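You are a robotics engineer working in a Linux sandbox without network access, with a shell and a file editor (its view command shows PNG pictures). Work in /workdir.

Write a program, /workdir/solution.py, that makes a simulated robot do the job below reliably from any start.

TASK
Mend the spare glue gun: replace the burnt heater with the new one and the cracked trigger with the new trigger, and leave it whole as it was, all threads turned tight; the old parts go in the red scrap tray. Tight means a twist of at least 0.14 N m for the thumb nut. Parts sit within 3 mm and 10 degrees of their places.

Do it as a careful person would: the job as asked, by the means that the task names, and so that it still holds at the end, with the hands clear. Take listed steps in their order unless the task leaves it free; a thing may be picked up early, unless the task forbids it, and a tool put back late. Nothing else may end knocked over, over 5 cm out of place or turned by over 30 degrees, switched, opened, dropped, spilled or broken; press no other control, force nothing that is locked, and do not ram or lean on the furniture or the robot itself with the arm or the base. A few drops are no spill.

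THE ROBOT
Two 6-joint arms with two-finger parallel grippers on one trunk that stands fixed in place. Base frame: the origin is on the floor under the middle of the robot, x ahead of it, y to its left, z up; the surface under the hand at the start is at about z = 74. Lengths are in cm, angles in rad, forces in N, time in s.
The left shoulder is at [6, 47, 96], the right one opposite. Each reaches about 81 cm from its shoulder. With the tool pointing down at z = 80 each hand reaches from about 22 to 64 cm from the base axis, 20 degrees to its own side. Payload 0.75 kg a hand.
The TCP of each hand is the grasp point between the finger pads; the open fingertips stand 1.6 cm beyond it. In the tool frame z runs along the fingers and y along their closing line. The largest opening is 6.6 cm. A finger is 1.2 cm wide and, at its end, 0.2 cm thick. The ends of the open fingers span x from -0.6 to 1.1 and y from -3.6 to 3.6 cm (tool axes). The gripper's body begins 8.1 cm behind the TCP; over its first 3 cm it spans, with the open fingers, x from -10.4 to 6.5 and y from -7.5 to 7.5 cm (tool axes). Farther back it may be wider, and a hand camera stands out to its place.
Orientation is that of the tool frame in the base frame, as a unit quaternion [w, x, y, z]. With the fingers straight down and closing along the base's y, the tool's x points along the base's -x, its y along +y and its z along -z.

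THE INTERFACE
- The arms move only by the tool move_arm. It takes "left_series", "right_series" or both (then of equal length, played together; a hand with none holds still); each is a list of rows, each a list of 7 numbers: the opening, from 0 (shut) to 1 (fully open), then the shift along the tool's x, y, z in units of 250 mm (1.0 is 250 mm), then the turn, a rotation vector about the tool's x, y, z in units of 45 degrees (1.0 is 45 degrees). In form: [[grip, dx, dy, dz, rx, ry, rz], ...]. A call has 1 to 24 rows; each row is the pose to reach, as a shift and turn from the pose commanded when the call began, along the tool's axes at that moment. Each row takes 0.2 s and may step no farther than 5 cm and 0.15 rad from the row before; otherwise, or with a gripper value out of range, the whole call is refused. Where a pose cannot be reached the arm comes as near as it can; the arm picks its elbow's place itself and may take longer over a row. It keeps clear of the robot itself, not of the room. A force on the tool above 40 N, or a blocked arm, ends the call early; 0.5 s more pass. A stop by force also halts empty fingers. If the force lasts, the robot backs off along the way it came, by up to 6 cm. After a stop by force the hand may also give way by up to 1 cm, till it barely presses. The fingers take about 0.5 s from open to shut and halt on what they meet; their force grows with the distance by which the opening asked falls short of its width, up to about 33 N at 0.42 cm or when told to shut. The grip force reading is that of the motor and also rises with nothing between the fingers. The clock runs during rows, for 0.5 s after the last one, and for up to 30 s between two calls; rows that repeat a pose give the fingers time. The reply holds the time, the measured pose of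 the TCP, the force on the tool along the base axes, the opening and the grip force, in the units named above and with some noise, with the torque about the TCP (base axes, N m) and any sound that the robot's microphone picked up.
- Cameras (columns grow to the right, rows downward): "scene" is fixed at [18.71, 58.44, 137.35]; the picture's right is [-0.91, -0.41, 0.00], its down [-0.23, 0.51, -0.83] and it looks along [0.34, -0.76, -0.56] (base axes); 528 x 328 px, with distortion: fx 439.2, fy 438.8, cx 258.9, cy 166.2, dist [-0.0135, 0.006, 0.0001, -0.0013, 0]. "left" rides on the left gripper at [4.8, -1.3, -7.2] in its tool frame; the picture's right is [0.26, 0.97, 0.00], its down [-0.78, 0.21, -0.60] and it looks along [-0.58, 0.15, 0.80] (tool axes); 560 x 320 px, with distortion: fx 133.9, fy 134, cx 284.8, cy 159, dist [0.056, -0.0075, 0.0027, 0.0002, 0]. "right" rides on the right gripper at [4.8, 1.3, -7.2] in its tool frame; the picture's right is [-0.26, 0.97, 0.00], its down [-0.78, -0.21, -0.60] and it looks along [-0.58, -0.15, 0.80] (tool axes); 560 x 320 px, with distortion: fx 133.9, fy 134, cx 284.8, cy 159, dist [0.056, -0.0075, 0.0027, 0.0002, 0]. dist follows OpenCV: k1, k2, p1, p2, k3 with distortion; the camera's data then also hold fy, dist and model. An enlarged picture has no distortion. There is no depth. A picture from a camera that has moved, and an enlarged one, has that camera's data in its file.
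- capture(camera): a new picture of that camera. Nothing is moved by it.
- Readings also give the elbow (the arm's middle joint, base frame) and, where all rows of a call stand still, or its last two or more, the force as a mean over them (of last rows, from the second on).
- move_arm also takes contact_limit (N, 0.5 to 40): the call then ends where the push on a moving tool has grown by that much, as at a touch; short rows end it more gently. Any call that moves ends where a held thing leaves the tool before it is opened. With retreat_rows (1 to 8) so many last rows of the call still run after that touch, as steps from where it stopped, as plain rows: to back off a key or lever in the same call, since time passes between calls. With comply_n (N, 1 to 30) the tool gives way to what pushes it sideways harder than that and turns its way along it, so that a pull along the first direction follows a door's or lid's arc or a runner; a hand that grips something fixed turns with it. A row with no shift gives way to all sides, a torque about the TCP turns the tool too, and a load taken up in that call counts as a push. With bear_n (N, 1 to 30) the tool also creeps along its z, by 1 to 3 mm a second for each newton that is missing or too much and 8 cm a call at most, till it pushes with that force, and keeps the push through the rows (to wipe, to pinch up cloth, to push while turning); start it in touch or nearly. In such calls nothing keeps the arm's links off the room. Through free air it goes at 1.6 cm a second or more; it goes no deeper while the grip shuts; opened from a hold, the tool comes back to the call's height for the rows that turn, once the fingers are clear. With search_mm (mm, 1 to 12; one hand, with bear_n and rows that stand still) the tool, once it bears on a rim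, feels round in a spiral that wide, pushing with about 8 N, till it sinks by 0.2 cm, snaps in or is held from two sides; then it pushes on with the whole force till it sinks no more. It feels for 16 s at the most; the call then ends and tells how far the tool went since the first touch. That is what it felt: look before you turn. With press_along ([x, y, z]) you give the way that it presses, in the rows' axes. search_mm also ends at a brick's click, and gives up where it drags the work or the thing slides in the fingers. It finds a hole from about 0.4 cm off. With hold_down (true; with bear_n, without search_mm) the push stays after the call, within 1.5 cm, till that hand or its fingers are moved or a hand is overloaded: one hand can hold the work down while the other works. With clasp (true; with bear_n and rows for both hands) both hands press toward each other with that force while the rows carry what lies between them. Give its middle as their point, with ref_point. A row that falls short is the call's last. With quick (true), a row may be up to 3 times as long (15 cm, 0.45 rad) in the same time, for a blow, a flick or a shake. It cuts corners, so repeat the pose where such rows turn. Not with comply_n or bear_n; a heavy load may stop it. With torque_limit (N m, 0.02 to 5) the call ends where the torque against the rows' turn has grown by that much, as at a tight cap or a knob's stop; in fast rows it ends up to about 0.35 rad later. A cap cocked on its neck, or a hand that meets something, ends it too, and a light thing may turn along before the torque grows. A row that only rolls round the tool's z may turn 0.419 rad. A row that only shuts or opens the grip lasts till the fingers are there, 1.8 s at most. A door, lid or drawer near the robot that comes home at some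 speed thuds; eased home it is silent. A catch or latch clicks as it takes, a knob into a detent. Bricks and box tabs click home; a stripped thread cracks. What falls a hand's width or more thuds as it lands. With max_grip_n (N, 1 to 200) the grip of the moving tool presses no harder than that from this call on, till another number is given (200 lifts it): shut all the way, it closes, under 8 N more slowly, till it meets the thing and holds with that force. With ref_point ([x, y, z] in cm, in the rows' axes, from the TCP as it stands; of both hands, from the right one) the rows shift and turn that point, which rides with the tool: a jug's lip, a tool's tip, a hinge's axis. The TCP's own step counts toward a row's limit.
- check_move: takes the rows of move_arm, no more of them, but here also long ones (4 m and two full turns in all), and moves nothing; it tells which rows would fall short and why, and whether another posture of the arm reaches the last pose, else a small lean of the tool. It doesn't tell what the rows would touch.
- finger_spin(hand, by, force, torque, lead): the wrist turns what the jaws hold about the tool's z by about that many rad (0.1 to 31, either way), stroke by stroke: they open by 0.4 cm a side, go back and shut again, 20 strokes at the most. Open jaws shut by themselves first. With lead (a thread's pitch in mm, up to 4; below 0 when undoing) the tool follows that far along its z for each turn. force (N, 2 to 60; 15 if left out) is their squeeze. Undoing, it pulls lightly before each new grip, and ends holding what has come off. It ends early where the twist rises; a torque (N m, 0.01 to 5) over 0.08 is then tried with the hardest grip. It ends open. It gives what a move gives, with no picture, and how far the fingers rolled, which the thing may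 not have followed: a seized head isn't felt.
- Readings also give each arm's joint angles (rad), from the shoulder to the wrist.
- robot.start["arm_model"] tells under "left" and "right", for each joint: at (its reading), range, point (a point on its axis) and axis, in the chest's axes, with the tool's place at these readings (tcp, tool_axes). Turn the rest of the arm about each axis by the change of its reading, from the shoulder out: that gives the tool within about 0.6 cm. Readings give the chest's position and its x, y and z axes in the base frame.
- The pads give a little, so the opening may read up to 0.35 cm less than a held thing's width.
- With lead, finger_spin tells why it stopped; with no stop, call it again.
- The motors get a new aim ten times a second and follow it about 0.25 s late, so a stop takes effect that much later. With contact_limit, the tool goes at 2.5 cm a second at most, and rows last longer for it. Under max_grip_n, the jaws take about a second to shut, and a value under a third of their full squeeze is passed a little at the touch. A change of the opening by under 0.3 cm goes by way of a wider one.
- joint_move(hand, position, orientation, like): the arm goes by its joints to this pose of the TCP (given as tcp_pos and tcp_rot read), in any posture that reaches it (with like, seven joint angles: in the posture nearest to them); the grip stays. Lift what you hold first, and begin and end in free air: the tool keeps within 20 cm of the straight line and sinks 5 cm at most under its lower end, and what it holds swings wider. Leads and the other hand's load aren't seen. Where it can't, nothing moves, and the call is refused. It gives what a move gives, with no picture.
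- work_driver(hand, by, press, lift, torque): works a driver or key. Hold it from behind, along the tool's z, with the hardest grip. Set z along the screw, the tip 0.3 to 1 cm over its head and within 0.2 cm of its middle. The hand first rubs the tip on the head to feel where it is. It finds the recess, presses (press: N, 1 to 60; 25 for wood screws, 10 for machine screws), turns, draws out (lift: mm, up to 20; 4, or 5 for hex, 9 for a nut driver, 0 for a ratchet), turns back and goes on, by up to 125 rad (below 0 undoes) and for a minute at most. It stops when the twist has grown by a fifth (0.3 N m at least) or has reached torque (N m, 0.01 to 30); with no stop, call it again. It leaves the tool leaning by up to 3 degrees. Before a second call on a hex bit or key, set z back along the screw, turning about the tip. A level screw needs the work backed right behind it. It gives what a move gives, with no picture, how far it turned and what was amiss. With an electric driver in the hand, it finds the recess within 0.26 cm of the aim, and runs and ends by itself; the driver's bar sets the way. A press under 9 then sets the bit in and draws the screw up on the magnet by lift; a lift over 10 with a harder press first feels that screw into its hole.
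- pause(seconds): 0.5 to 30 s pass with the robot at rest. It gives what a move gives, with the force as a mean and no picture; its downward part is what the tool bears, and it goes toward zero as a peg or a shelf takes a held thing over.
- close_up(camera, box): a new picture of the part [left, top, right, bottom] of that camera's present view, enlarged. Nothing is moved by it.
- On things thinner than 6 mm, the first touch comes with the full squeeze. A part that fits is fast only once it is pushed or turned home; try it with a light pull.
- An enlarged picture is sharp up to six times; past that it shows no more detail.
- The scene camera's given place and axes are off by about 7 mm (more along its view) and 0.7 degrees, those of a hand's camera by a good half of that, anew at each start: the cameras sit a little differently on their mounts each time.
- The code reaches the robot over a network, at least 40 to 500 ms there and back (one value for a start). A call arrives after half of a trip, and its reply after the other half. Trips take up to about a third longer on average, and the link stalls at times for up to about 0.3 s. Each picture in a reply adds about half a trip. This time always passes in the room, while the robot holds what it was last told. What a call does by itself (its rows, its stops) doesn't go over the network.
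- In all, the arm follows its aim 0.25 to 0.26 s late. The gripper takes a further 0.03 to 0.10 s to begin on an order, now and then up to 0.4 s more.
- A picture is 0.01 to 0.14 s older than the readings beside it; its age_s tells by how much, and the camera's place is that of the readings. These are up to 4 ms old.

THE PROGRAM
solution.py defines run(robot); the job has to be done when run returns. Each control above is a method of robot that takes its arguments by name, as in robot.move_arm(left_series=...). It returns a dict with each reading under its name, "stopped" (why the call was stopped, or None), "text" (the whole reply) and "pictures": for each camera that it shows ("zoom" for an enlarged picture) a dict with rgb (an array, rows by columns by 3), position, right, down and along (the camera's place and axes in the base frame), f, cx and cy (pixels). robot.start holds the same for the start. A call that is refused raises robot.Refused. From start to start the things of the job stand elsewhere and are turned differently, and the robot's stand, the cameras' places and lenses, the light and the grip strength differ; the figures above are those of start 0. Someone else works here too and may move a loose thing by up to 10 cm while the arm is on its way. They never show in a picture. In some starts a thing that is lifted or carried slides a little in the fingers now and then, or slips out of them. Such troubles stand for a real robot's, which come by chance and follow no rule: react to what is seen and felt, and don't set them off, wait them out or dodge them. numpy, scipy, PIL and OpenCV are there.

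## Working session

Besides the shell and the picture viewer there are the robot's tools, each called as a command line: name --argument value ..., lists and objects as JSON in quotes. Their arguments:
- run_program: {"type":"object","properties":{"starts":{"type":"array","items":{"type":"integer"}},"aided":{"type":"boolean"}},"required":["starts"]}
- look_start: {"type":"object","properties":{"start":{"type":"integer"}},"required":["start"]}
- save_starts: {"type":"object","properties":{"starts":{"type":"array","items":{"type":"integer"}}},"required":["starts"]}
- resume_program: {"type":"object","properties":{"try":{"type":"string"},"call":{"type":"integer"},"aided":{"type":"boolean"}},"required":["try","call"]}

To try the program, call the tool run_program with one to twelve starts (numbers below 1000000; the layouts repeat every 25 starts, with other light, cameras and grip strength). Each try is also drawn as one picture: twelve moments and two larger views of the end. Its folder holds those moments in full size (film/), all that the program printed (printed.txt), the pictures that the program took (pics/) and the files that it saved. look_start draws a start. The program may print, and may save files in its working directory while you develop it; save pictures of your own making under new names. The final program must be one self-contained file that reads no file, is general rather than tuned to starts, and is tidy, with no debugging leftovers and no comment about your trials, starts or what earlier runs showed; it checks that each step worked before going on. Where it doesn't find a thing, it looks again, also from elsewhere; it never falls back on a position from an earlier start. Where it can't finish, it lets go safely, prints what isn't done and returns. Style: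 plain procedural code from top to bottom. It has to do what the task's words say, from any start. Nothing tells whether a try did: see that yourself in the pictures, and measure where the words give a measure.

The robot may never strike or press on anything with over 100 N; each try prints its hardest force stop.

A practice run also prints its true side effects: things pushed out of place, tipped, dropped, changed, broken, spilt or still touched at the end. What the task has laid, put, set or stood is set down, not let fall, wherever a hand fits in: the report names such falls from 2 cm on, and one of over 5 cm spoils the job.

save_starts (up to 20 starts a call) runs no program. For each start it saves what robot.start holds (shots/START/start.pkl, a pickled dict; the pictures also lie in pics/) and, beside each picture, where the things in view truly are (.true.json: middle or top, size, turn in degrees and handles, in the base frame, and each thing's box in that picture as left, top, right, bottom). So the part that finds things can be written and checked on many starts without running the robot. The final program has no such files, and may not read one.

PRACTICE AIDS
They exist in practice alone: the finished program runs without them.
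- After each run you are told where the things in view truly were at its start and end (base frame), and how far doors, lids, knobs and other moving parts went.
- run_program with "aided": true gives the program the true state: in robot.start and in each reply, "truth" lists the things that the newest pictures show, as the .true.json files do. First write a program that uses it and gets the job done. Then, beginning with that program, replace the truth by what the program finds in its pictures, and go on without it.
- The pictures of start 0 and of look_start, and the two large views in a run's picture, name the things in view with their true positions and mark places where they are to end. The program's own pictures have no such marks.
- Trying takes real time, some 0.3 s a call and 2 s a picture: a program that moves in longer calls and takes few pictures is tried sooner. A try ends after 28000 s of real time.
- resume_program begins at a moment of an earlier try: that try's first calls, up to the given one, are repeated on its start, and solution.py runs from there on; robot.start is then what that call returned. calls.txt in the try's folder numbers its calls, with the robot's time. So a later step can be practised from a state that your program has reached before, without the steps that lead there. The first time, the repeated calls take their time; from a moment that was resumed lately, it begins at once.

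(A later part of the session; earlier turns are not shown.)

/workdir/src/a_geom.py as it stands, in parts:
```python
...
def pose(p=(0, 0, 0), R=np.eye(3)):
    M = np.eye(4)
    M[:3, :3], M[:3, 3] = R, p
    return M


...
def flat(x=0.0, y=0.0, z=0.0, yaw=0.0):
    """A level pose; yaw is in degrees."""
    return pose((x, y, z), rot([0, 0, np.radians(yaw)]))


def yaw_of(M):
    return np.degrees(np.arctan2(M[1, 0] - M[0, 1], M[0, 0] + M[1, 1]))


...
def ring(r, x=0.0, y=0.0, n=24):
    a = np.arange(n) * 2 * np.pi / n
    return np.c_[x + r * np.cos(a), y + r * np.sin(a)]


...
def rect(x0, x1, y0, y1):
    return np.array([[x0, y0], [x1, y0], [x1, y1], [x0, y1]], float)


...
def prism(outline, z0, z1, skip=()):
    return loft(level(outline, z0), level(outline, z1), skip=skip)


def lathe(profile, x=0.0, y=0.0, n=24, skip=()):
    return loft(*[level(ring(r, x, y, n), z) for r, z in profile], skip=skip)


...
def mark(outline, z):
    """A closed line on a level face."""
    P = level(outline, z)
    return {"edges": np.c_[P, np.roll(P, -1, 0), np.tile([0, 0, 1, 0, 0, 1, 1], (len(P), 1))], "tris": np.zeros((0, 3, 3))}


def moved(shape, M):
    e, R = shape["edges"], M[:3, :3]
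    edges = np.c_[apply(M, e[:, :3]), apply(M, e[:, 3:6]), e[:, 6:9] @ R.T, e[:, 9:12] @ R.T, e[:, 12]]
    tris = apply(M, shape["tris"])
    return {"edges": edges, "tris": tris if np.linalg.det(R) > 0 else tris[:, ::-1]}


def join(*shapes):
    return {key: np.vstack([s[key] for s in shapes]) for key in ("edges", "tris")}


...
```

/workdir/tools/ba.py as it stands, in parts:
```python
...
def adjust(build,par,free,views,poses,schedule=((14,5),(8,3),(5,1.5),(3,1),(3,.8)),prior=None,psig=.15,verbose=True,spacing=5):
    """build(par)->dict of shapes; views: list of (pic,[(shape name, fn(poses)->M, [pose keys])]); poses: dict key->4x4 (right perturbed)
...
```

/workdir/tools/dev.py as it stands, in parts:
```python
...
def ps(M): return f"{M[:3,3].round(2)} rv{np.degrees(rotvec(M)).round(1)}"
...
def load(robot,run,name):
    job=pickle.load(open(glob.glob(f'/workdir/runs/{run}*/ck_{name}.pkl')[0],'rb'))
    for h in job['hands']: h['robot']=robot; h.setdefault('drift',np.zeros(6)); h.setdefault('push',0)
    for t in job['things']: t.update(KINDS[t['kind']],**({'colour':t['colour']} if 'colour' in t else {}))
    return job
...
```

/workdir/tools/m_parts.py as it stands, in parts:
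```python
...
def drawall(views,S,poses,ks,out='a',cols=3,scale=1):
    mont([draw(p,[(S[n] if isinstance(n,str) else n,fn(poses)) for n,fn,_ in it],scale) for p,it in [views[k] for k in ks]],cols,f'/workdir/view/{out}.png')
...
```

View /workdir/view/a.png

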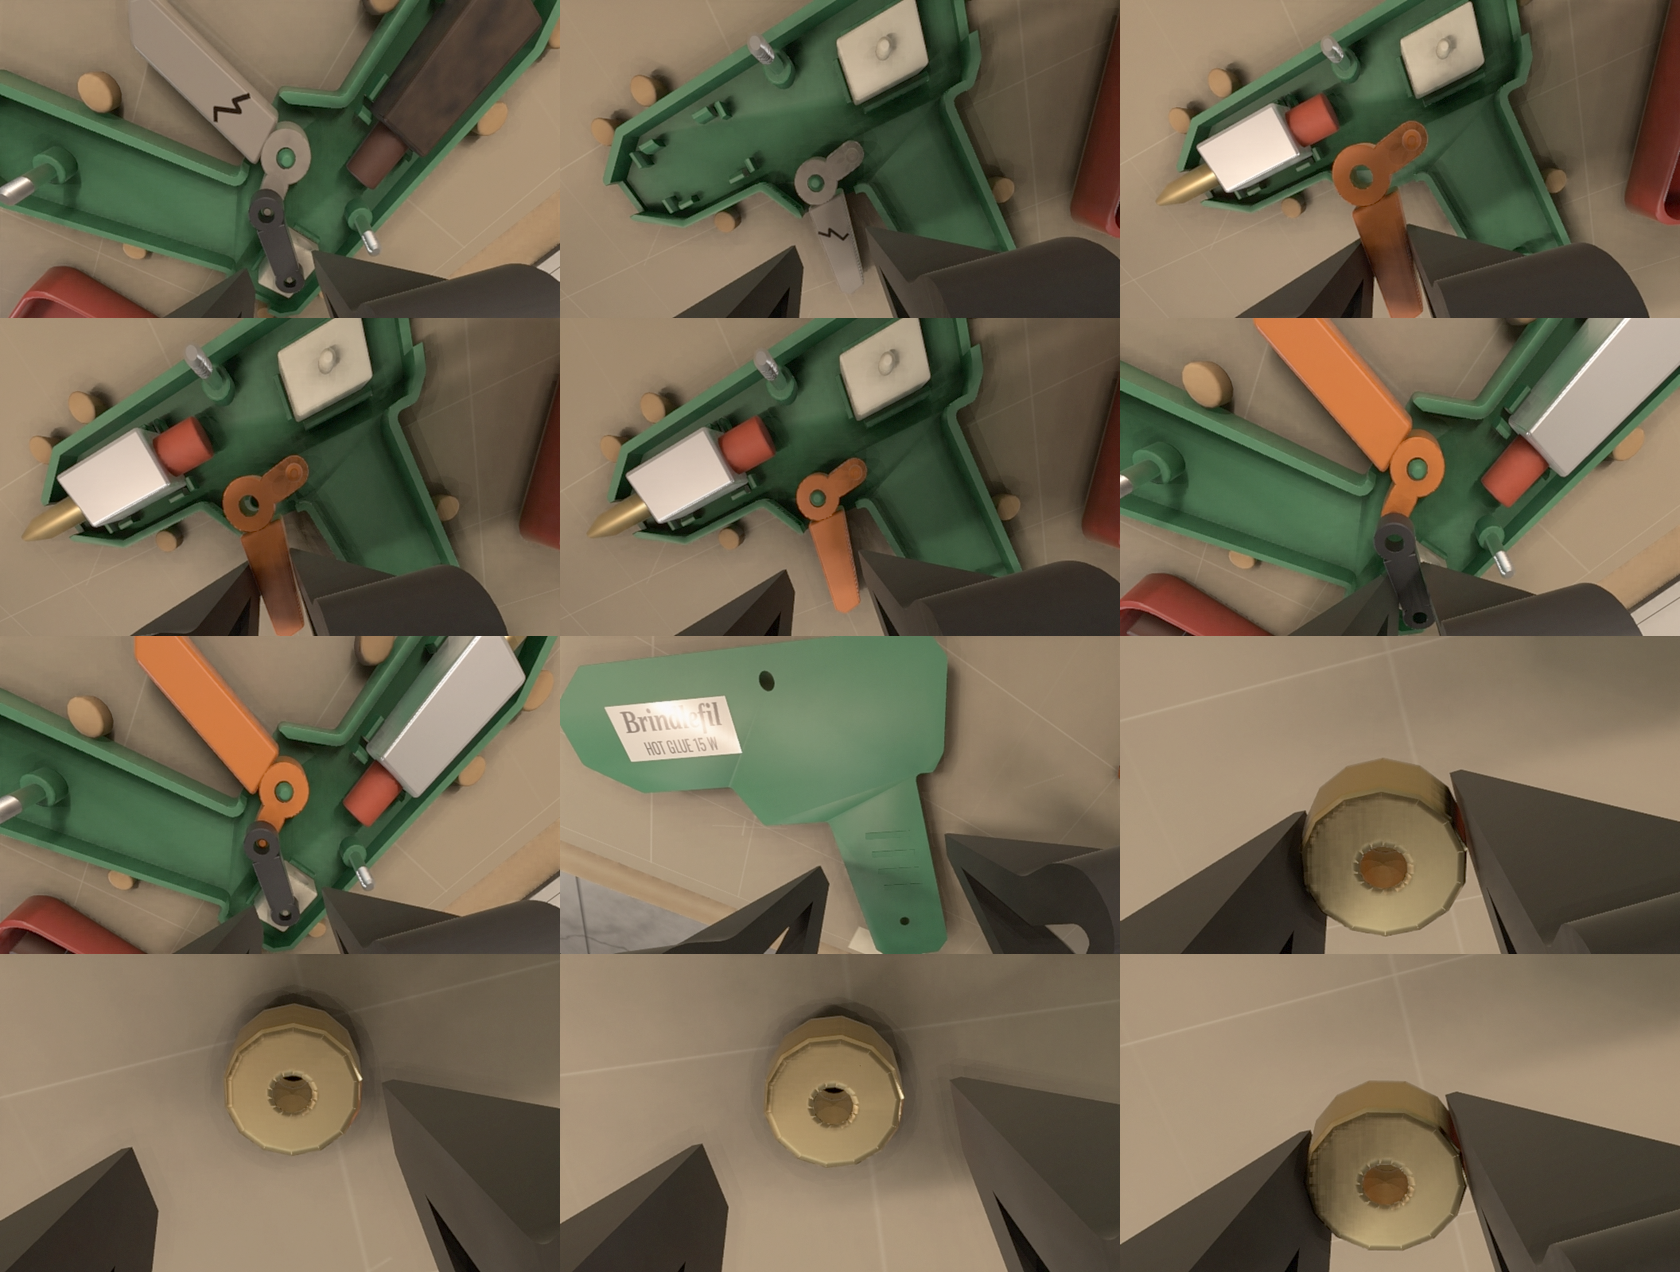

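```bash
cd /workdir && cat > tools/m_parts2.py <<'E'
exec(open('/workdir/tools/m_parts.py').read().split("if __name__")[0])
P=pickle.load(open('/workdir/runs/023_start0/pics.pkl','rb'))
def heater(q):
    L,w,h=q['block']; rn,x1,r2,x2=q['nozzle']; rs,xs=q['sleeve']
    X=pose((0,0,q['axis']),rot([0,np.pi/2,0]))
    return join(prism(rect(-L/2,L/2,-w/2,w/2),0,h,skip=(0,)),moved(lathe([(r2,x2),(rn,x1),(rn,-L/2)],skip=(1,2)),X),moved(lathe([(rs,L/2),(rs,xs)],skip=(0,)),X))
def feeder(q):
    L,w,h=q['fb']
    return prism(rect(-L/2,L/2,-w/2,w/2),0,h,skip=(0,))
def trigger(q):
    R,r,h,hb=q['hub']; x,y,ra=q['arm']; r0,z1,r1,z2=q['pin']
    return join(prism(np.vstack([arc(R, 0, 0, 42, 338, 22), arc(ra, x,y, -80, 100, 9)]), 0, h), mark(ring(r), h),
               prism(q['blade'], 0, hb),
               lathe([(r0, h), (r0, z1), (r1, z2)], x,y, n=12, skip=(0, 1)))
if __name__=='__main__':
    ks=[18,20,21,22,23,25,26,27,6,3,10]
    G=flat(43.6,-1.15,74.97,-90.4)
    par=dict(block=[3.64,1.98,1.96],axis=1.0,nozzle=[.5,-4.65,.15,-5.87],sleeve=[.7,3.52],fb=[2.62,1.82,1.32],hub=[.85,.33,1.42,1.42],arm=[1.7,.3,.45],pin=[.21,1.75,.13,2.0],
      blade=[(0.74, -0.79), (-0.77, -0.77), (-1.28, -5.03), (-0.92, -5.36), (-0.06, -5.06)])
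    build=lambda q:dict(h=heater(q),f=feeder(q),t=trigger(q))
    poses={'h':SEATS['heater'].copy(),'f':flat(4.2,4.95,.33),'t':SEATS['trigger'].copy(),'oh':SEATS['heater'].copy(),'ot':flat(.44,2.22,.35,3),'of':flat(4.2,4.95,.33),'t2':SEATS['trigger'].copy()}
    prior={k:(v.copy(),[.1,.1,.001,.001,.001,.03]) for k,v in poses.items()}
    views=[]
    for k in ks:
        p=P[k]; M,s=fit([p],BODY,G,(.3,.3,.3,1,1,1),.5,1,others=[(HEATER,G@SEATS['heater']),(FEEDER,G@SEATS['feeder'])]); print(k,ps(M),round(s,2))
        key=('c',k); poses[key]=inv(M)@p['pose']; prior[key]=(poses[key].copy(),[.1,.1,.1,.003,.003,.003])
        its=[(BODY,(lambda Q,key=key:inv(Q[key])),[key])]
        for n,o in [('h','h' if k>12 else 'oh')]*(k!=10)+[('f','f' if k>12 else 'of')]*(k not in(3,25,26,27,6,18))+[('t','t' if k in(22,23) else 't2' if k>12 else 'ot')]*(k not in(18,20,21,25)):
            its.append((n,(lambda Q,key=key,o=o:inv(Q[key])@Q[o]),[key,o]))
        its.append(({'edges':np.zeros((0,13)),'tris':p['fingers']},lambda Q:np.eye(4),None))
        views.append((p,its))
    par,poses=adjust(build,par,list(par),views,poses,prior=prior,schedule=((8,3),(6,2),(5,1.5),(3,1),(3,1)))
    for k,v in poses.items():
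        if isinstance(k,str): print(k,ps(v))
    drawall(views,build(par),poses,[0,3,4,7],'a',2,1.5)
E
python3 tools/m_parts2.py
```

```text
18 [43.62 -1.19 75.  ] rv[  0.2  -0.4 -90.4] 0.85
20 [43.53 -1.13 74.91] rv[  0.4  -0.3 -90.5] 0.79
21 [43.55 -1.18 74.91] rv[  0.5  -0.4 -90.5] 0.84
22 [43.61 -1.1  74.9 ] rv[  0.4  -0.4 -90.2] 0.84
23 [43.62 -1.1  74.89] rv[  0.5  -0.4 -90.2] 0.85
25 [43.64 -1.07 75.02] rv[  0.3   0.5 -90.2] 0.83
26 [43.63 -1.1  75.05] rv[  0.2   0.5 -90.2] 0.83
27 [43.66 -1.   75.02] rv[  0.1   0.3 -90.2] 0.84
6 [43.54 -1.24 75.  ] rv[  0.2  -0.3 -90.7] 0.84
3 [43.57 -1.2  75.02] rv[  0.2   0.4 -90.7] 0.84
10 [43.52 -1.21 74.91] rv[  0.4  -0.5 -90.8] 0.84
reach 8 n 7369 vote 0.94 rms 0.74
reach 6 n 7335 vote 0.92 rms 0.63
reach 5 n 7331 vote 0.89 rms 0.56
reach 3 n 7326 vote 0.83 rms 0.44
reach 3 n 7322 vote 0.83 rms 0.44
  block=[3.774, 1.923, 1.991], #sd 0.011
  axis=0.998, #sd 0.015
  nozzle=[0.499, -4.605, 0.158, -5.831], #sd 0.052
  sleeve=[0.709, 3.558], #sd 0.007
  fb=[2.695, 1.799, 1.281], #sd 0.109
  hub=[0.87, 0.309, 1.395, 1.045], #sd 0.035
  arm=[1.681, 0.281, 0.489], #sd 0.019
  pin=[0.22, 1.737, 0.172, 2.082], #sd 0.145
  blade=[[0.846, -0.755], [-0.705, -0.749], [-1.276, -5.11], [-0.962, -5.418], [-0.071, -5.052]], #sd 0.088
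h [-4.02  4.99  0.3 ] rv[-0.   0.  -0.1]
f [4.17 4.95 0.33] rv[ 0.  -0.  -0.3]
t [0.43 2.22 0.35] rv[-0.   0.  -0.4]
oh [-4.01  4.95  0.3 ] rv[-0.  -0.   0.2]
ot [0.44 2.21 0.35] rv[ 0.  -0.   2.1]
of [4.17 4.95 0.33] rv[ 0.   0.  -0.1]
t2 [0.43 2.23 0.35] rv[ 0.  -0.  -0.5]
```

View /workdir/view/a.png

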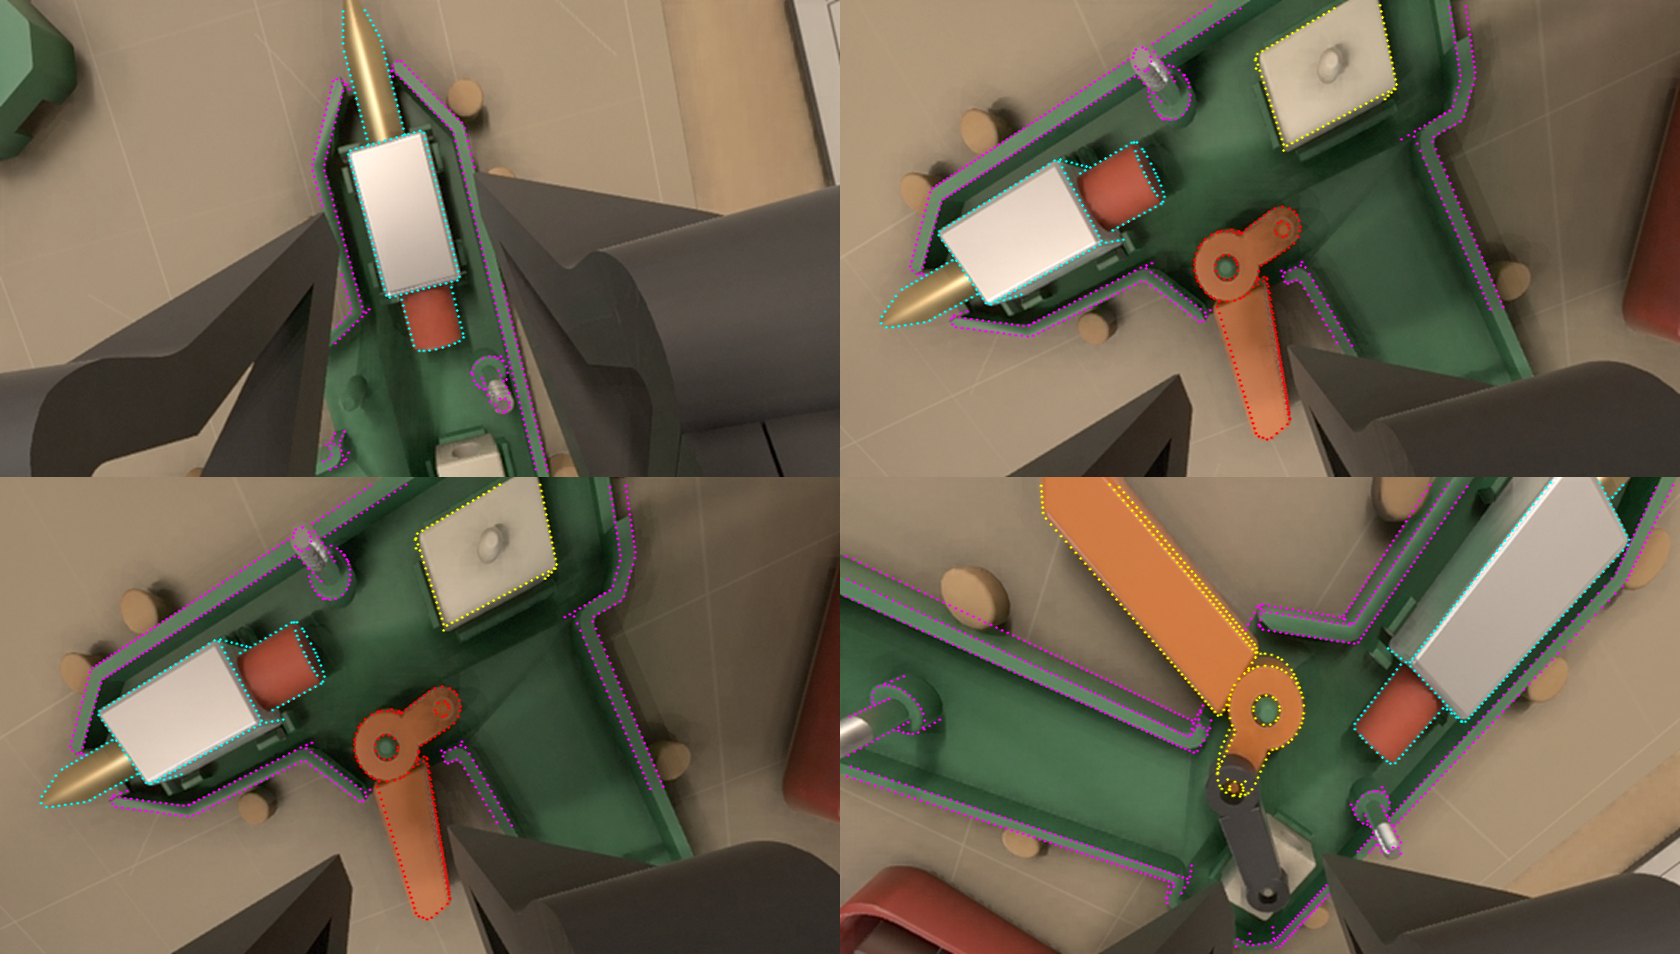

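```bash
cd /workdir && cat > /tmp/j.py <<'E'
exec(open('/workdir/tools/m_parts2.py').read().split("if __name__")[0])
Q17=pickle.load(open('/workdir/runs/017_start0/pics.pkl','rb'))
ks=[18,21,22,26,27,6,3,10]
G=flat(43.6,-1.15,74.97,-90.4)
par=dict(block=[3.77,1.94,1.99],axis=1.0,nozzle=[.5,-4.6,.15,-5.85],sleeve=[.7,3.55],fb=[2.69,1.8,1.3],hub=[.86,.32,1.42,1.42],arm=[1.7,.3,.47],pin=[.21,1.75,.13,2.0],
      blade=[(0.74, -0.79), (-0.77, -0.77), (-1.28, -5.03), (-0.92, -5.36), (-0.06, -5.06)])
build=lambda q:dict(h=heater(q),f=feeder(q),t=trigger(q))
S=build(par)
poses={'h':flat(-4.0,4.95,.3),'f':flat(4.2,4.95,.33),'t':SEATS['trigger'].copy(),'oh':flat(-4,4.95,.3),'ot':flat(.44,2.22,.35,3),'of':flat(4.2,4.95,.33),'t2':SEATS['trigger'].copy()}
prior={k:(v.copy(),[.1,.1,.001,.001,.001,.03]) for k,v in poses.items()}
views=[]
for k in ks:
    p=P[k]; M,s=fit([p],BODY,G,(.3,.3,.3,1,1,1),.5,1,others=[(HEATER,G@SEATS['heater']),(FEEDER,G@SEATS['feeder'])])
    key=('c',k); poses[key]=inv(M)@p['pose']; prior[key]=(poses[key].copy(),[.1,.1,.1,.003,.003,.003])
    its=[(BODY,(lambda Q,key=key:inv(Q[key])),[key])]
    for n,o in [('h','h' if k>12 else 'oh')]*(k!=10)+[('f','f' if k>12 else 'of')]*(k not in(3,25,26,27,6,18))+[('t','t' if k in(22,23) else 't2' if k>12 else 'ot')]*(k not in(18,20,21,25)):
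        its.append((n,(lambda Q,key=key,o=o:inv(Q[key])@Q[o]),[key,o]))
    its.append(({'edges':np.zeros((0,13)),'tris':p['fingers']},lambda Q:np.eye(4),None))
    views.append((p,its))
for tag,n,g in (('trigger','t',flat(32.7,-4.65,74.99,169)),('heater','h',flat(50.8,-33.4,74.99,-21)@pose((1.2,0,0)))):
    T=[p for p in Q17 if p.get('tag')==tag]
    g,s=fit([T[6]],S[n],g,(.5,.5,.05,.3,.3,5),1.5,10); print(s,ps(g))
    o='b'+n; poses[o]=g; prior[o]=(flat(*g[:2,3],75.0,yaw_of(g)),[1,1,.05,.003,.003,.05])
    for k,p in enumerate(T):
        key=('d',tag,k); poses[key]=p['pose'].copy(); prior[key]=(p['pose'].copy(),(.04,.04,.04,.003,.003,.003))
        views.append((p,[(n,(lambda Q,key=key,o=o:inv(Q[key])@Q[o]),[key,o]),({'edges':np.zeros((0,13)),'tris':p['fingers']},lambda Q:np.eye(4),None)]))
par,poses=adjust(build,par,[],views,poses,prior=prior,schedule=((14,5),(8,3)))
par,poses=adjust(build,par,list(par),views,poses,prior=prior,schedule=((8,3),(6,2),(5,1.5),(3,1),(3,1)))
for k,v in poses.items():
    if isinstance(k,str): print(k,ps(v))
drawall(views,build(par),poses,[8,9,10,11,12,13,16,18,20],'a',3,1)
E
python3 /tmp/j.py
```

```text
Traceback (most recent call last):
  File "/tmp/j.py", line 1, in <module>
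    exec(open('/workdir/tools/m_parts2.py').read().split("if __name__")[0])
    ~~~~^^^^^^^^^^^^^^^^^^^^^^^^^^^^^^^^^^^^^^^^^^^^^^^^^^^^^^^^^^^^^^^^^^^
  File "<string>", line 1
    exec(open('/workdir/tools/m_parts.py').read().split("
                                                        ^
SyntaxError: unterminated string literal (detected at line 1)
```

View /workdir/view/a.png

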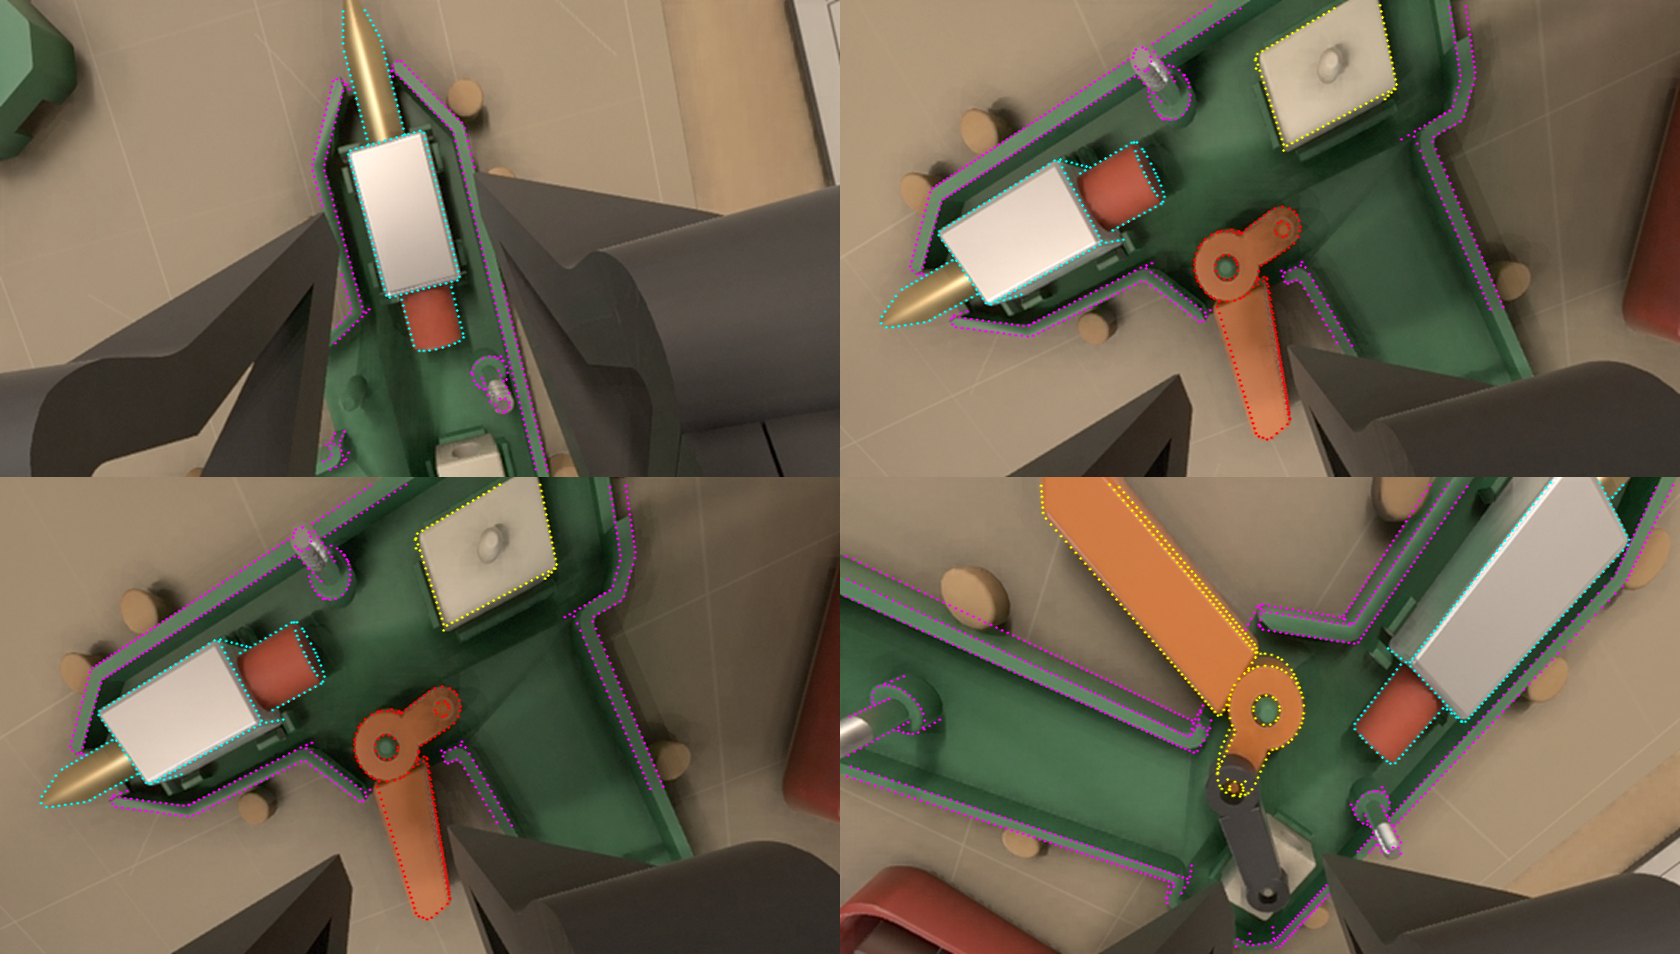

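```bash
cd /workdir && sed -i '1s/.*/exec(open("\/workdir\/tools\/m_parts2.py").read().rsplit("if __name__",1)[0])/' /tmp/j.py && python3 /tmp/j.py
```

```text
0.752185868160157 [32.63 -4.68 74.96] rv[ -0.3   0.2 168. ]
0.8202807981447323 [ 51.59 -33.77  74.97] rv[  0.1   0.1 -22.1]
reach 14 n 8822 vote 0.96 rms 0.99
reach 8 n 8806 vote 0.94 rms 0.83
reach 8 n 8821 vote 0.95 rms 0.72
reach 6 n 8754 vote 0.93 rms 0.61
reach 5 n 8742 vote 0.90 rms 0.54
reach 3 n 8742 vote 0.84 rms 0.44
reach 3 n 8746 vote 0.84 rms 0.44
  block=[3.756, 1.944, 1.978], #sd 0.011
  axis=1.027, #sd 0.014
  nozzle=[0.497, -4.6, 0.155, -5.826], #sd 0.029
  sleeve=[0.701, 3.554], #sd 0.007
  fb=[2.686, 1.792, 1.321], #sd 0.124
  hub=[0.86, 0.334, 1.316, 1.224], #sd 0.011
  arm=[1.718, 0.29, 0.451], #sd 0.010
  pin=[0.209, 1.768, 0.14, 1.987], #sd 0.089
  blade=[[0.791, -0.79], [-0.803, -0.796], [-1.3, -5.052], [-0.89, -5.415], [-0.031, -5.122]], #sd 0.033
h [-4.01  4.99  0.3 ] rv[-0.   0.  -0.1]
f [4.16 4.94 0.33] rv[ 0.  -0.  -0.3]
t [0.44 2.24 0.35] rv[ 0.  -0.  -0.9]
oh [-4.01  4.95  0.3 ] rv[-0.  -0.   0.2]
ot [0.45 2.23 0.35] rv[ 0.  -0.   1.1]
of [4.16 4.95 0.33] rv[ 0.  0. -0.]
t2 [0.44 2.25 0.35] rv[ 0.   0.  -1.4]
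bt [32.64 -4.71 75.01] rv[  0.1  -0.  168.3]
bh [ 51.59 -33.85  74.92] rv[  0.4   0.3 -22.1]
```

```bash
cd /workdir && python3 - <<'E'
import json,glob
for f in sorted(glob.glob('shots/0/pics/*.true.json'))[:3]:
    for t in json.load(open(f)) if isinstance(json.load(open(f)),list) else json.load(open(f)).get('things',[]):
        print({k:v for k,v in t.items() if k!='box'})
    print()
E
grep -h "truly\|start:\|end:" runs/023_start0/*.txt | head
```

```text
{'name': 'new heater', 'centre': [50.4, -33.0, 76.2], 'size': [9.4, 2.0, 2.0], 'yaw': -21.0, 'tilt': 0, 'foot_top_z': [75.2, 77.2]}
{'name': 'new trigger', 'centre': [32.3, -2.1, 76.2], 'size': [3.4, 6.2, 2.0], 'yaw': 169.0, 'tilt': 0, 'foot_top_z': [75.2, 77.2]}
{'name': 'glue gun cover', 'centre': [43.2, -0.7, 77.3], 'size': [15.9, 14.3, 1.6], 'yaw': -90.0, 'tilt': 0, 'foot_top_z': [76.5, 78.1]}
{'name': 'thumb nut', 'centre': [49.4, -1.5, 78.7], 'size': [2.0, 2.0, 1.2], 'yaw': -90.0, 'tilt': 0, 'foot_top_z': [78.1, 79.3]}
{'name': 'thumb nut', 'centre': [38.8, -6.2, 78.7], 'size': [2.0, 2.0, 1.2], 'yaw': -90.0, 'tilt': 0, 'foot_top_z': [78.1, 79.3]}
{'name': 'burnt heater', 'centre': [48.2, 4.4, 76.5], 'size': [9.4, 2.0, 2.0], 'yaw': -90.0, 'tilt': 0, 'foot_top_z': [75.5, 77.5]}
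{'name': 'cracked trigger', 'centre': [43.2, -1.6, 76.4], 'size': [3.4, 6.2, 2.0], 'yaw': -90.0, 'tilt': 3, 'foot_top_z': [75.3, 77.6]}
{'name': 'red scrap tray', 'top': [43.3, -18.9, 75.6], 'size': [12.0, 11.4], 'yaw': 75.0}
{'name': 'beige project board', 'centre': [40.5, 0.0, 75.0], 'size': [74.0, 32.0, 2.1], 'yaw': -90.0, 'tilt': 0, 'foot_top_z': [74.0, 76.1]}
{'name': 'glue gun body', 'centre': [43.2, -0.8, 77.1], 'size': [15.9, 14.3, 3.8], 'yaw': -90.0, 'tilt': 0, 'foot_top_z': [75.2, 79.0]}
{'name': 'red scrap tray', 'centre': [43.3, -18.9, 76.4], 'size': [13.0, 12.5, 2.5], 'yaw': -105.0, 'tilt': 0, 'foot_top_z': [75.2, 77.7]}
{'name': 'glue gun leaflet', 'centre': [70.0, 6.9, 87.3], 'size': [42.0, 19.3, 26.5], 'yaw': -85.0, 'tilt': 0, 'foot_top_z': [74.0, 100.5]}

{'name': 'new heater', 'centre': [50.4, -33.0, 76.2], 'size': [9.4, 2.0, 2.0], 'yaw': -21.0, 'tilt': 0, 'foot_top_z': [75.2, 77.2]}
{'name': 'new trigger', 'centre': [32.3, -2.1, 76.2], 'size': [3.4, 6.2, 2.0], 'yaw': 169.0, 'tilt': 0, 'foot_top_z': [75.2, 77.2]}
{'name': 'glue gun cover', 'centre': [43.2, -0.7, 77.3], 'size': [15.9, 14.3, 1.6], 'yaw': -90.0, 'tilt': 0, 'foot_top_z': [76.5, 78.1]}
{'name': 'thumb nut', 'centre': [49.4, -1.5, 78.7], 'size': [2.0, 2.0, 1.2], 'yaw': -90.0, 'tilt': 0, 'foot_top_z': [78.1, 79.3]}
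{'name': 'thumb nut', 'centre': [38.8, -6.2, 78.7], 'size': [2.0, 2.0, 1.2], 'yaw': -90.0, 'tilt': 0, 'foot_top_z': [78.1, 79.3]}
{'name': 'burnt heater', 'centre': [48.2, 4.4, 76.5], 'size': [9.4, 2.0, 2.0], 'yaw': -90.0, 'tilt': 0, 'foot_top_z': [75.5, 77.5]}
{'name': 'cracked trigger', 'centre': [43.2, -1.6, 76.4], 'size': [3.4, 6.2, 2.0], 'yaw': -90.0, 'tilt': 3, 'foot_top_z': [75.3, 77.6]}
{'name': 'red scrap tray', 'top': [43.3, -18.9, 75.6], 'size': [12.0, 11.4], 'yaw': 75.0}
{'name': 'beige project board', 'centre': [40.5, 0.0, 75.0], 'size': [74.0, 32.0, 2.1], 'yaw': -90.0, 'tilt': 0, 'foot_top_z': [74.0, 76.1]}
{'name': 'glue gun body', 'centre': [43.2, -0.8, 77.1], 'size': [15.9, 14.3, 3.8], 'yaw': -90.0, 'tilt': 0, 'foot_top_z': [75.2, 79.0]}
{'name': 'red scrap tray', 'centre': [43.3, -18.9, 76.4], 'size': [13.0, 12.5, 2.5], 'yaw': -105.0, 'tilt': 0, 'foot_top_z': [75.2, 77.7]}
{'name': 'glue gun leaflet', 'centre': [70.0, 6.9, 87.3], 'size': [42.0, 19.3, 26.5], 'yaw': -85.0, 'tilt': 0, 'foot_top_z': [74.0, 100.5]}

{'name': 'new heater', 'centre': [50.4, -33.0, 76.2], 'size': [9.4, 2.0, 2.0], 'yaw': -21.0, 'tilt': 0, 'foot_top_z': [75.2, 77.2]}
{'name': 'new trigger', 'centre': [32.3, -2.1, 76.2], 'size': [3.4, 6.2, 2.0], 'yaw': 169.0, 'tilt': 0, 'foot_top_z': [75.2, 77.2]}
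{'name': 'glue gun cover', 'centre': [43.2, -0.7, 77.3], 'size': [15.9, 14.3, 1.6], 'yaw': -90.0, 'tilt': 0, 'foot_top_z': [76.5, 78.1]}
{'name': 'thumb nut', 'centre': [49.4, -1.5, 78.7], 'size': [2.0, 2.0, 1.2], 'yaw': -90.0, 'tilt': 0, 'foot_top_z': [78.1, 79.3]}
{'name': 'thumb nut', 'centre': [38.8, -6.2, 78.7], 'size': [2.0, 2.0, 1.2], 'yaw': -90.0, 'tilt': 0, 'foot_top_z': [78.1, 79.3]}
{'name': 'burnt heater', 'centre': [48.2, 4.4, 76.5], 'size': [9.4, 2.0, 2.0], 'yaw': -90.0, 'tilt': 0, 'foot_top_z': [75.5, 77.5]}
{'name': 'cracked trigger', 'centre': [43.2, -1.6, 76.4], 'size': [3.4, 6.2, 2.0], 'yaw': -90.0, 'tilt': 3, 'foot_top_z': [75.3, 77.6]}
{'name': 'red scrap tray', 'top': [43.3, -18.9, 75.6], 'size': [12.0, 11.4], 'yaw': 75.0}
{'name': 'beige project board', 'centre': [40.5, 0.0, 75.0], 'size': [74.0, 32.0, 2.1], 'yaw': -90.0, 'tilt': 0, 'foot_top_z': [74.0, 76.1]}
{'name': 'glue gun body', 'centre': [43.2, -0.8, 77.1], 'size': [15.9, 14.3, 3.8], 'yaw': -90.0, 'tilt': 0, 'foot_top_z': [75.2, 79.0]}
{'name': 'red scrap tray', 'centre': [43.3, -18.9, 76.4], 'size': [13.0, 12.5, 2.5], 'yaw': -105.0, 'tilt': 0, 'foot_top_z': [75.2, 77.7]}
{'name': 'glue gun leaflet', 'centre': [70.0, 6.9, 87.3], 'size': [42.0, 19.3, 26.5], 'yaw': -85.0, 'tilt': 0, 'foot_top_z': [74.0, 100.5]}
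```

View /workdir/view/a.png

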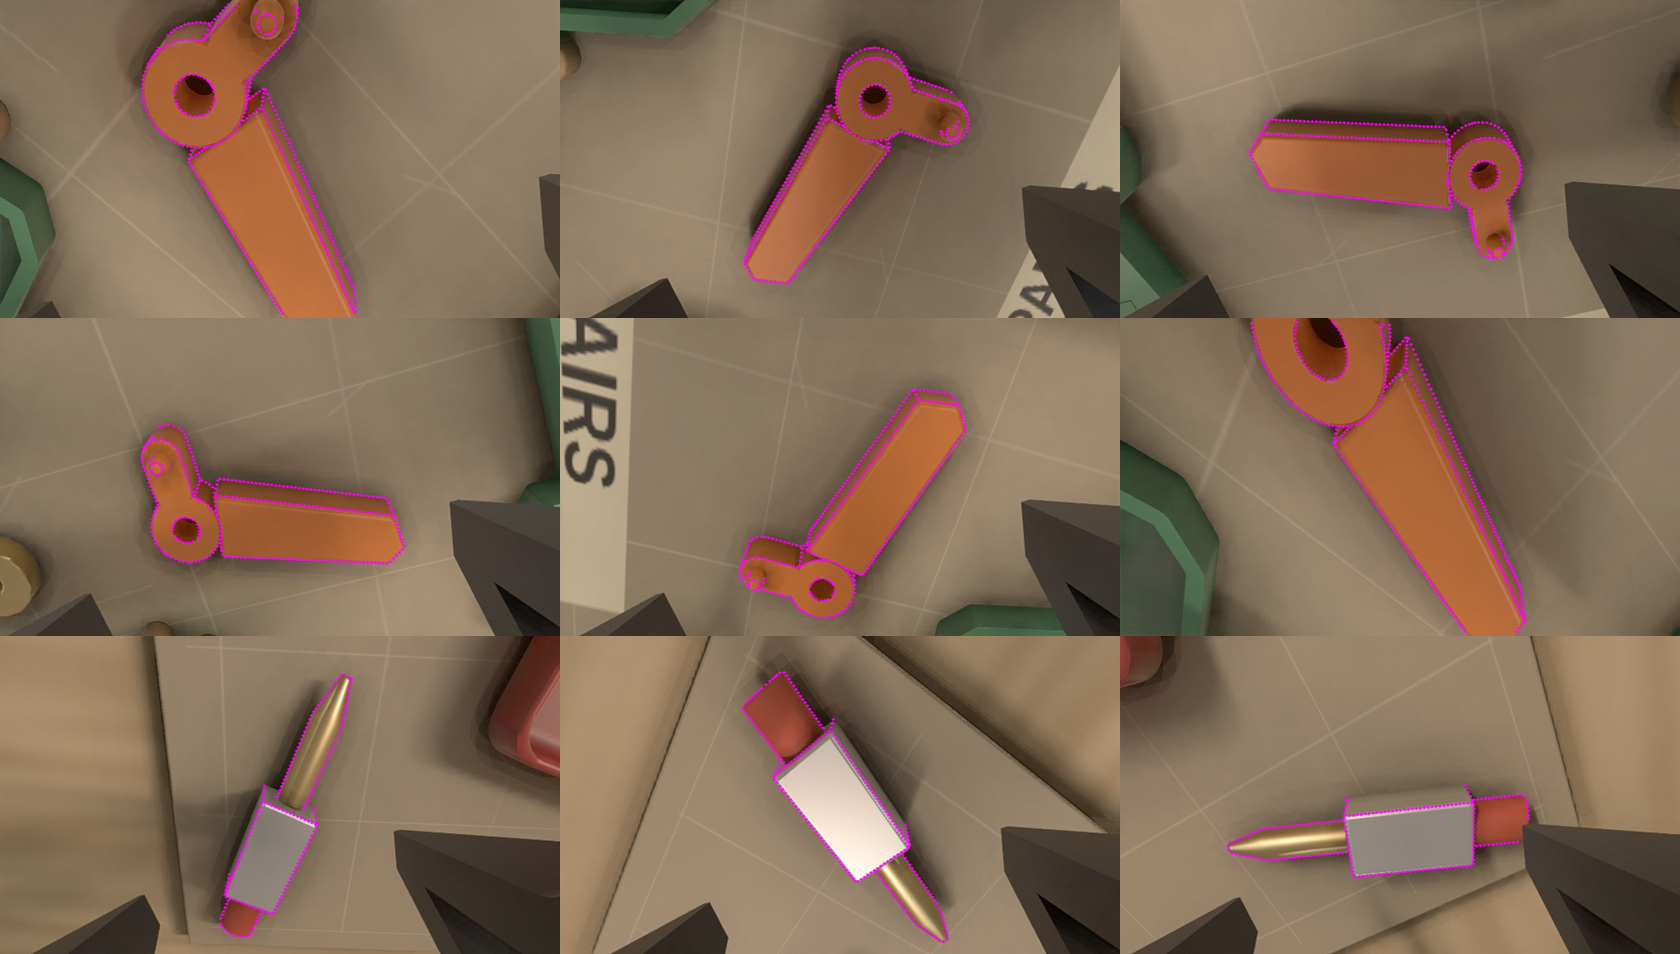

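```bash
cd /workdir && python3 - <<'E'
s=open('/tmp/j.py').read()
s=s.replace("prior={k:(v.copy()","for k in ('t','ot','t2'): poses[k]=poses[k]@pose(R=rot([np.radians(3),0,0]))\nprior={k:(v.copy()",1)
s=s.replace("views=[]\n","for k in ('t','ot','t2'): prior[k]=(poses[k].copy(),[.1,.1,.02,.01,.01,.03])\nviews=[]\n",1)
open('/tmp/j.py','w').write(s)
E
python3 /tmp/j.py; cat > /tmp/n.py <<'E'
exec(open("/workdir/tools/m_parts2.py").read().rsplit("if __name__",1)[0])
def nut(q):
    R,c,h,hc=q['n']; r0,r1,d=q['hole']
    return join(lathe([(R,0),(R,hc),(R-c,h)],n=28,skip=(0,)),mark(ring(r0),h),mark(ring(r1),h-d))
par=dict(n=[.985,.08,1.2,1.12],hole=[.33,.26,.06])
build=lambda q:dict(n=nut(q))
views=[];poses={};prior={}
for k in range(32,44):
    p=P[k]; held=p['opening']<2.5
    g=p['tool']@pose((PAD,0,TIP+.35),DOWN); 
    g=flat(*g[:2,3],g[2,3] if held else 75.0)
    M,s=fit([p],NUT,g,(.5,.5,.03,.2,.2,1),.8,0); print(k,held,ps(inv(g)@M),round(s,2))
    poses[k]=M; prior[k]=(flat(*M[:2,3],g[2,3]),[1,1,.12 if held else .03,.003,.003,.001])
    views.append((p,[('n',(lambda Q,k=k,p=p:inv(p['pose'])@Q[k]),[k]),({'edges':np.zeros((0,13)),'tris':p['fingers']},lambda Q:np.eye(4),None)]))
par,poses=adjust(build,par,list(par),views,poses,prior=prior,schedule=((8,3),(6,2),(5,1.5),(3,1),(3,1)))
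for k in poses: print(k,ps(inv(prior[k][0])@poses[k]))
drawall(views,build(par),poses,range(6),'a',3,1)
E
python3 /tmp/n.py
```

```text
0.752185868160157 [32.63 -4.68 74.96] rv[ -0.3   0.2 168. ]
0.8202807981447323 [ 51.59 -33.77  74.97] rv[  0.1   0.1 -22.1]
reach 14 n 8833 vote 0.97 rms 0.98
reach 8 n 8822 vote 0.94 rms 0.83
reach 8 n 8830 vote 0.95 rms 0.70
reach 6 n 8755 vote 0.93 rms 0.60
reach 5 n 8746 vote 0.90 rms 0.54
reach 3 n 8739 vote 0.84 rms 0.44
reach 3 n 8748 vote 0.84 rms 0.44
  block=[3.756, 1.944, 1.977], #sd 0.011
  axis=1.026, #sd 0.014
  nozzle=[0.497, -4.6, 0.155, -5.826], #sd 0.029
  sleeve=[0.701, 3.554], #sd 0.007
  fb=[2.686, 1.792, 1.32], #sd 0.125
  hub=[0.86, 0.334, 1.32, 1.228], #sd 0.012
  arm=[1.721, 0.294, 0.451], #sd 0.010
  pin=[0.213, 1.771, 0.14, 2.001], #sd 0.088
  blade=[[0.795, -0.789], [-0.802, -0.797], [-1.293, -5.062], [-0.881, -5.427], [-0.016, -5.126]], #sd 0.033
h [-4.01  4.99  0.3 ] rv[-0.   0.  -0.1]
f [4.16 4.94 0.33] rv[ 0.  -0.  -0.3]
t [0.43 2.28 0.36] rv[ 2.3  0.3 -1. ]
oh [-4.01  4.95  0.3 ] rv[-0.  -0.   0.2]
ot [0.44 2.28 0.38] rv[ 3.3 -0.1  1.6]
of [4.16 4.94 0.33] rv[ 0.  0. -0.]
t2 [0.44 2.31 0.36] rv[ 2.9  0.1 -1.1]
bt [32.64 -4.71 74.98] rv[  0.1  -0.  168.2]
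bh [ 51.59 -33.85  74.92] rv[  0.4   0.3 -22.1]
32 False [-0.02  0.03 -0.  ] rv[ 0.  -0.  -0.1] 0.59
33 True [-0.22  0.07 -0.04] rv[-0.  -0.1 -0. ] 0.55
34 False [-0.   -0.38 -0.01] rv[-0.  -0.  -0.1] 0.64
35 False [ 0.04 -0.01 -0.01] rv[ 0. -0.  0.] 0.6
36 True [-0.15  0.02 -0.01] rv[0.  0.  0.1] 0.5
37 False [-0.11 -0.2  -0.01] rv[0.  0.  0.1] 0.61
38 False [ 0.08 -0.04 -0.01] rv[-0. -0. -0.] 0.55
39 True [ 0.01  0.04 -0.06] rv[-0.  -0.1  0.1] 0.52
40 False [ 0.07  0.03 -0.01] rv[-0. -0.  0.] 0.6
41 False [-0.07 -0.02 -0.  ] rv[ 0.  0. -0.] 0.57
42 True [-0.06  0.   -0.04] rv[-0.  -0.1 -0. ] 0.49
43 False [-0.15 -0.   -0.03] rv[ 0. -0.  0.] 0.58
reach 8 n 2454 vote 0.90 rms 1.11
reach 6 n 1470 vote 0.85 rms 0.94
reach 5 n 1477 vote 0.80 rms 0.80
reach 3 n 1491 vote 0.71 rms 0.65
reach 3 n 1499 vote 0.71 rms 0.65
  n=[0.973, 0.08, 1.206, 1.162], #sd 0.150
  hole=[0.307, 0.26, 0.06], #sd 0.150
32 [ 0.01 -0.02  0.01] rv[ 0. -0. -0.]
33 [ 0.1  -0.03  0.14] rv[-0.  0. -0.]
34 [-0.02  0.02 -0.01] rv[ 0. -0. -0.]
35 [-0.02  0.02  0.  ] rv[ 0. -0.  0.]
36 [0.02 0.01 0.05] rv[-0.  0. -0.]
37 [-0.02  0.02  0.  ] rv[ 0. -0. -0.]
38 [-0.02  0.01 -0.01] rv[ 0. -0. -0.]
39 [ 0.07 -0.02  0.06] rv[ 0.  0. -0.]
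40 [-0.02  0.02 -0.  ] rv[ 0. -0. -0.]
41 [-0.02  0.02  0.01] rv[ 0. -0.  0.]
42 [-0.08  0.01 -0.13] rv[ 0. -0. -0.]
43 [-0.02  0.01 -0.01] rv[-0. -0. -0.]
```

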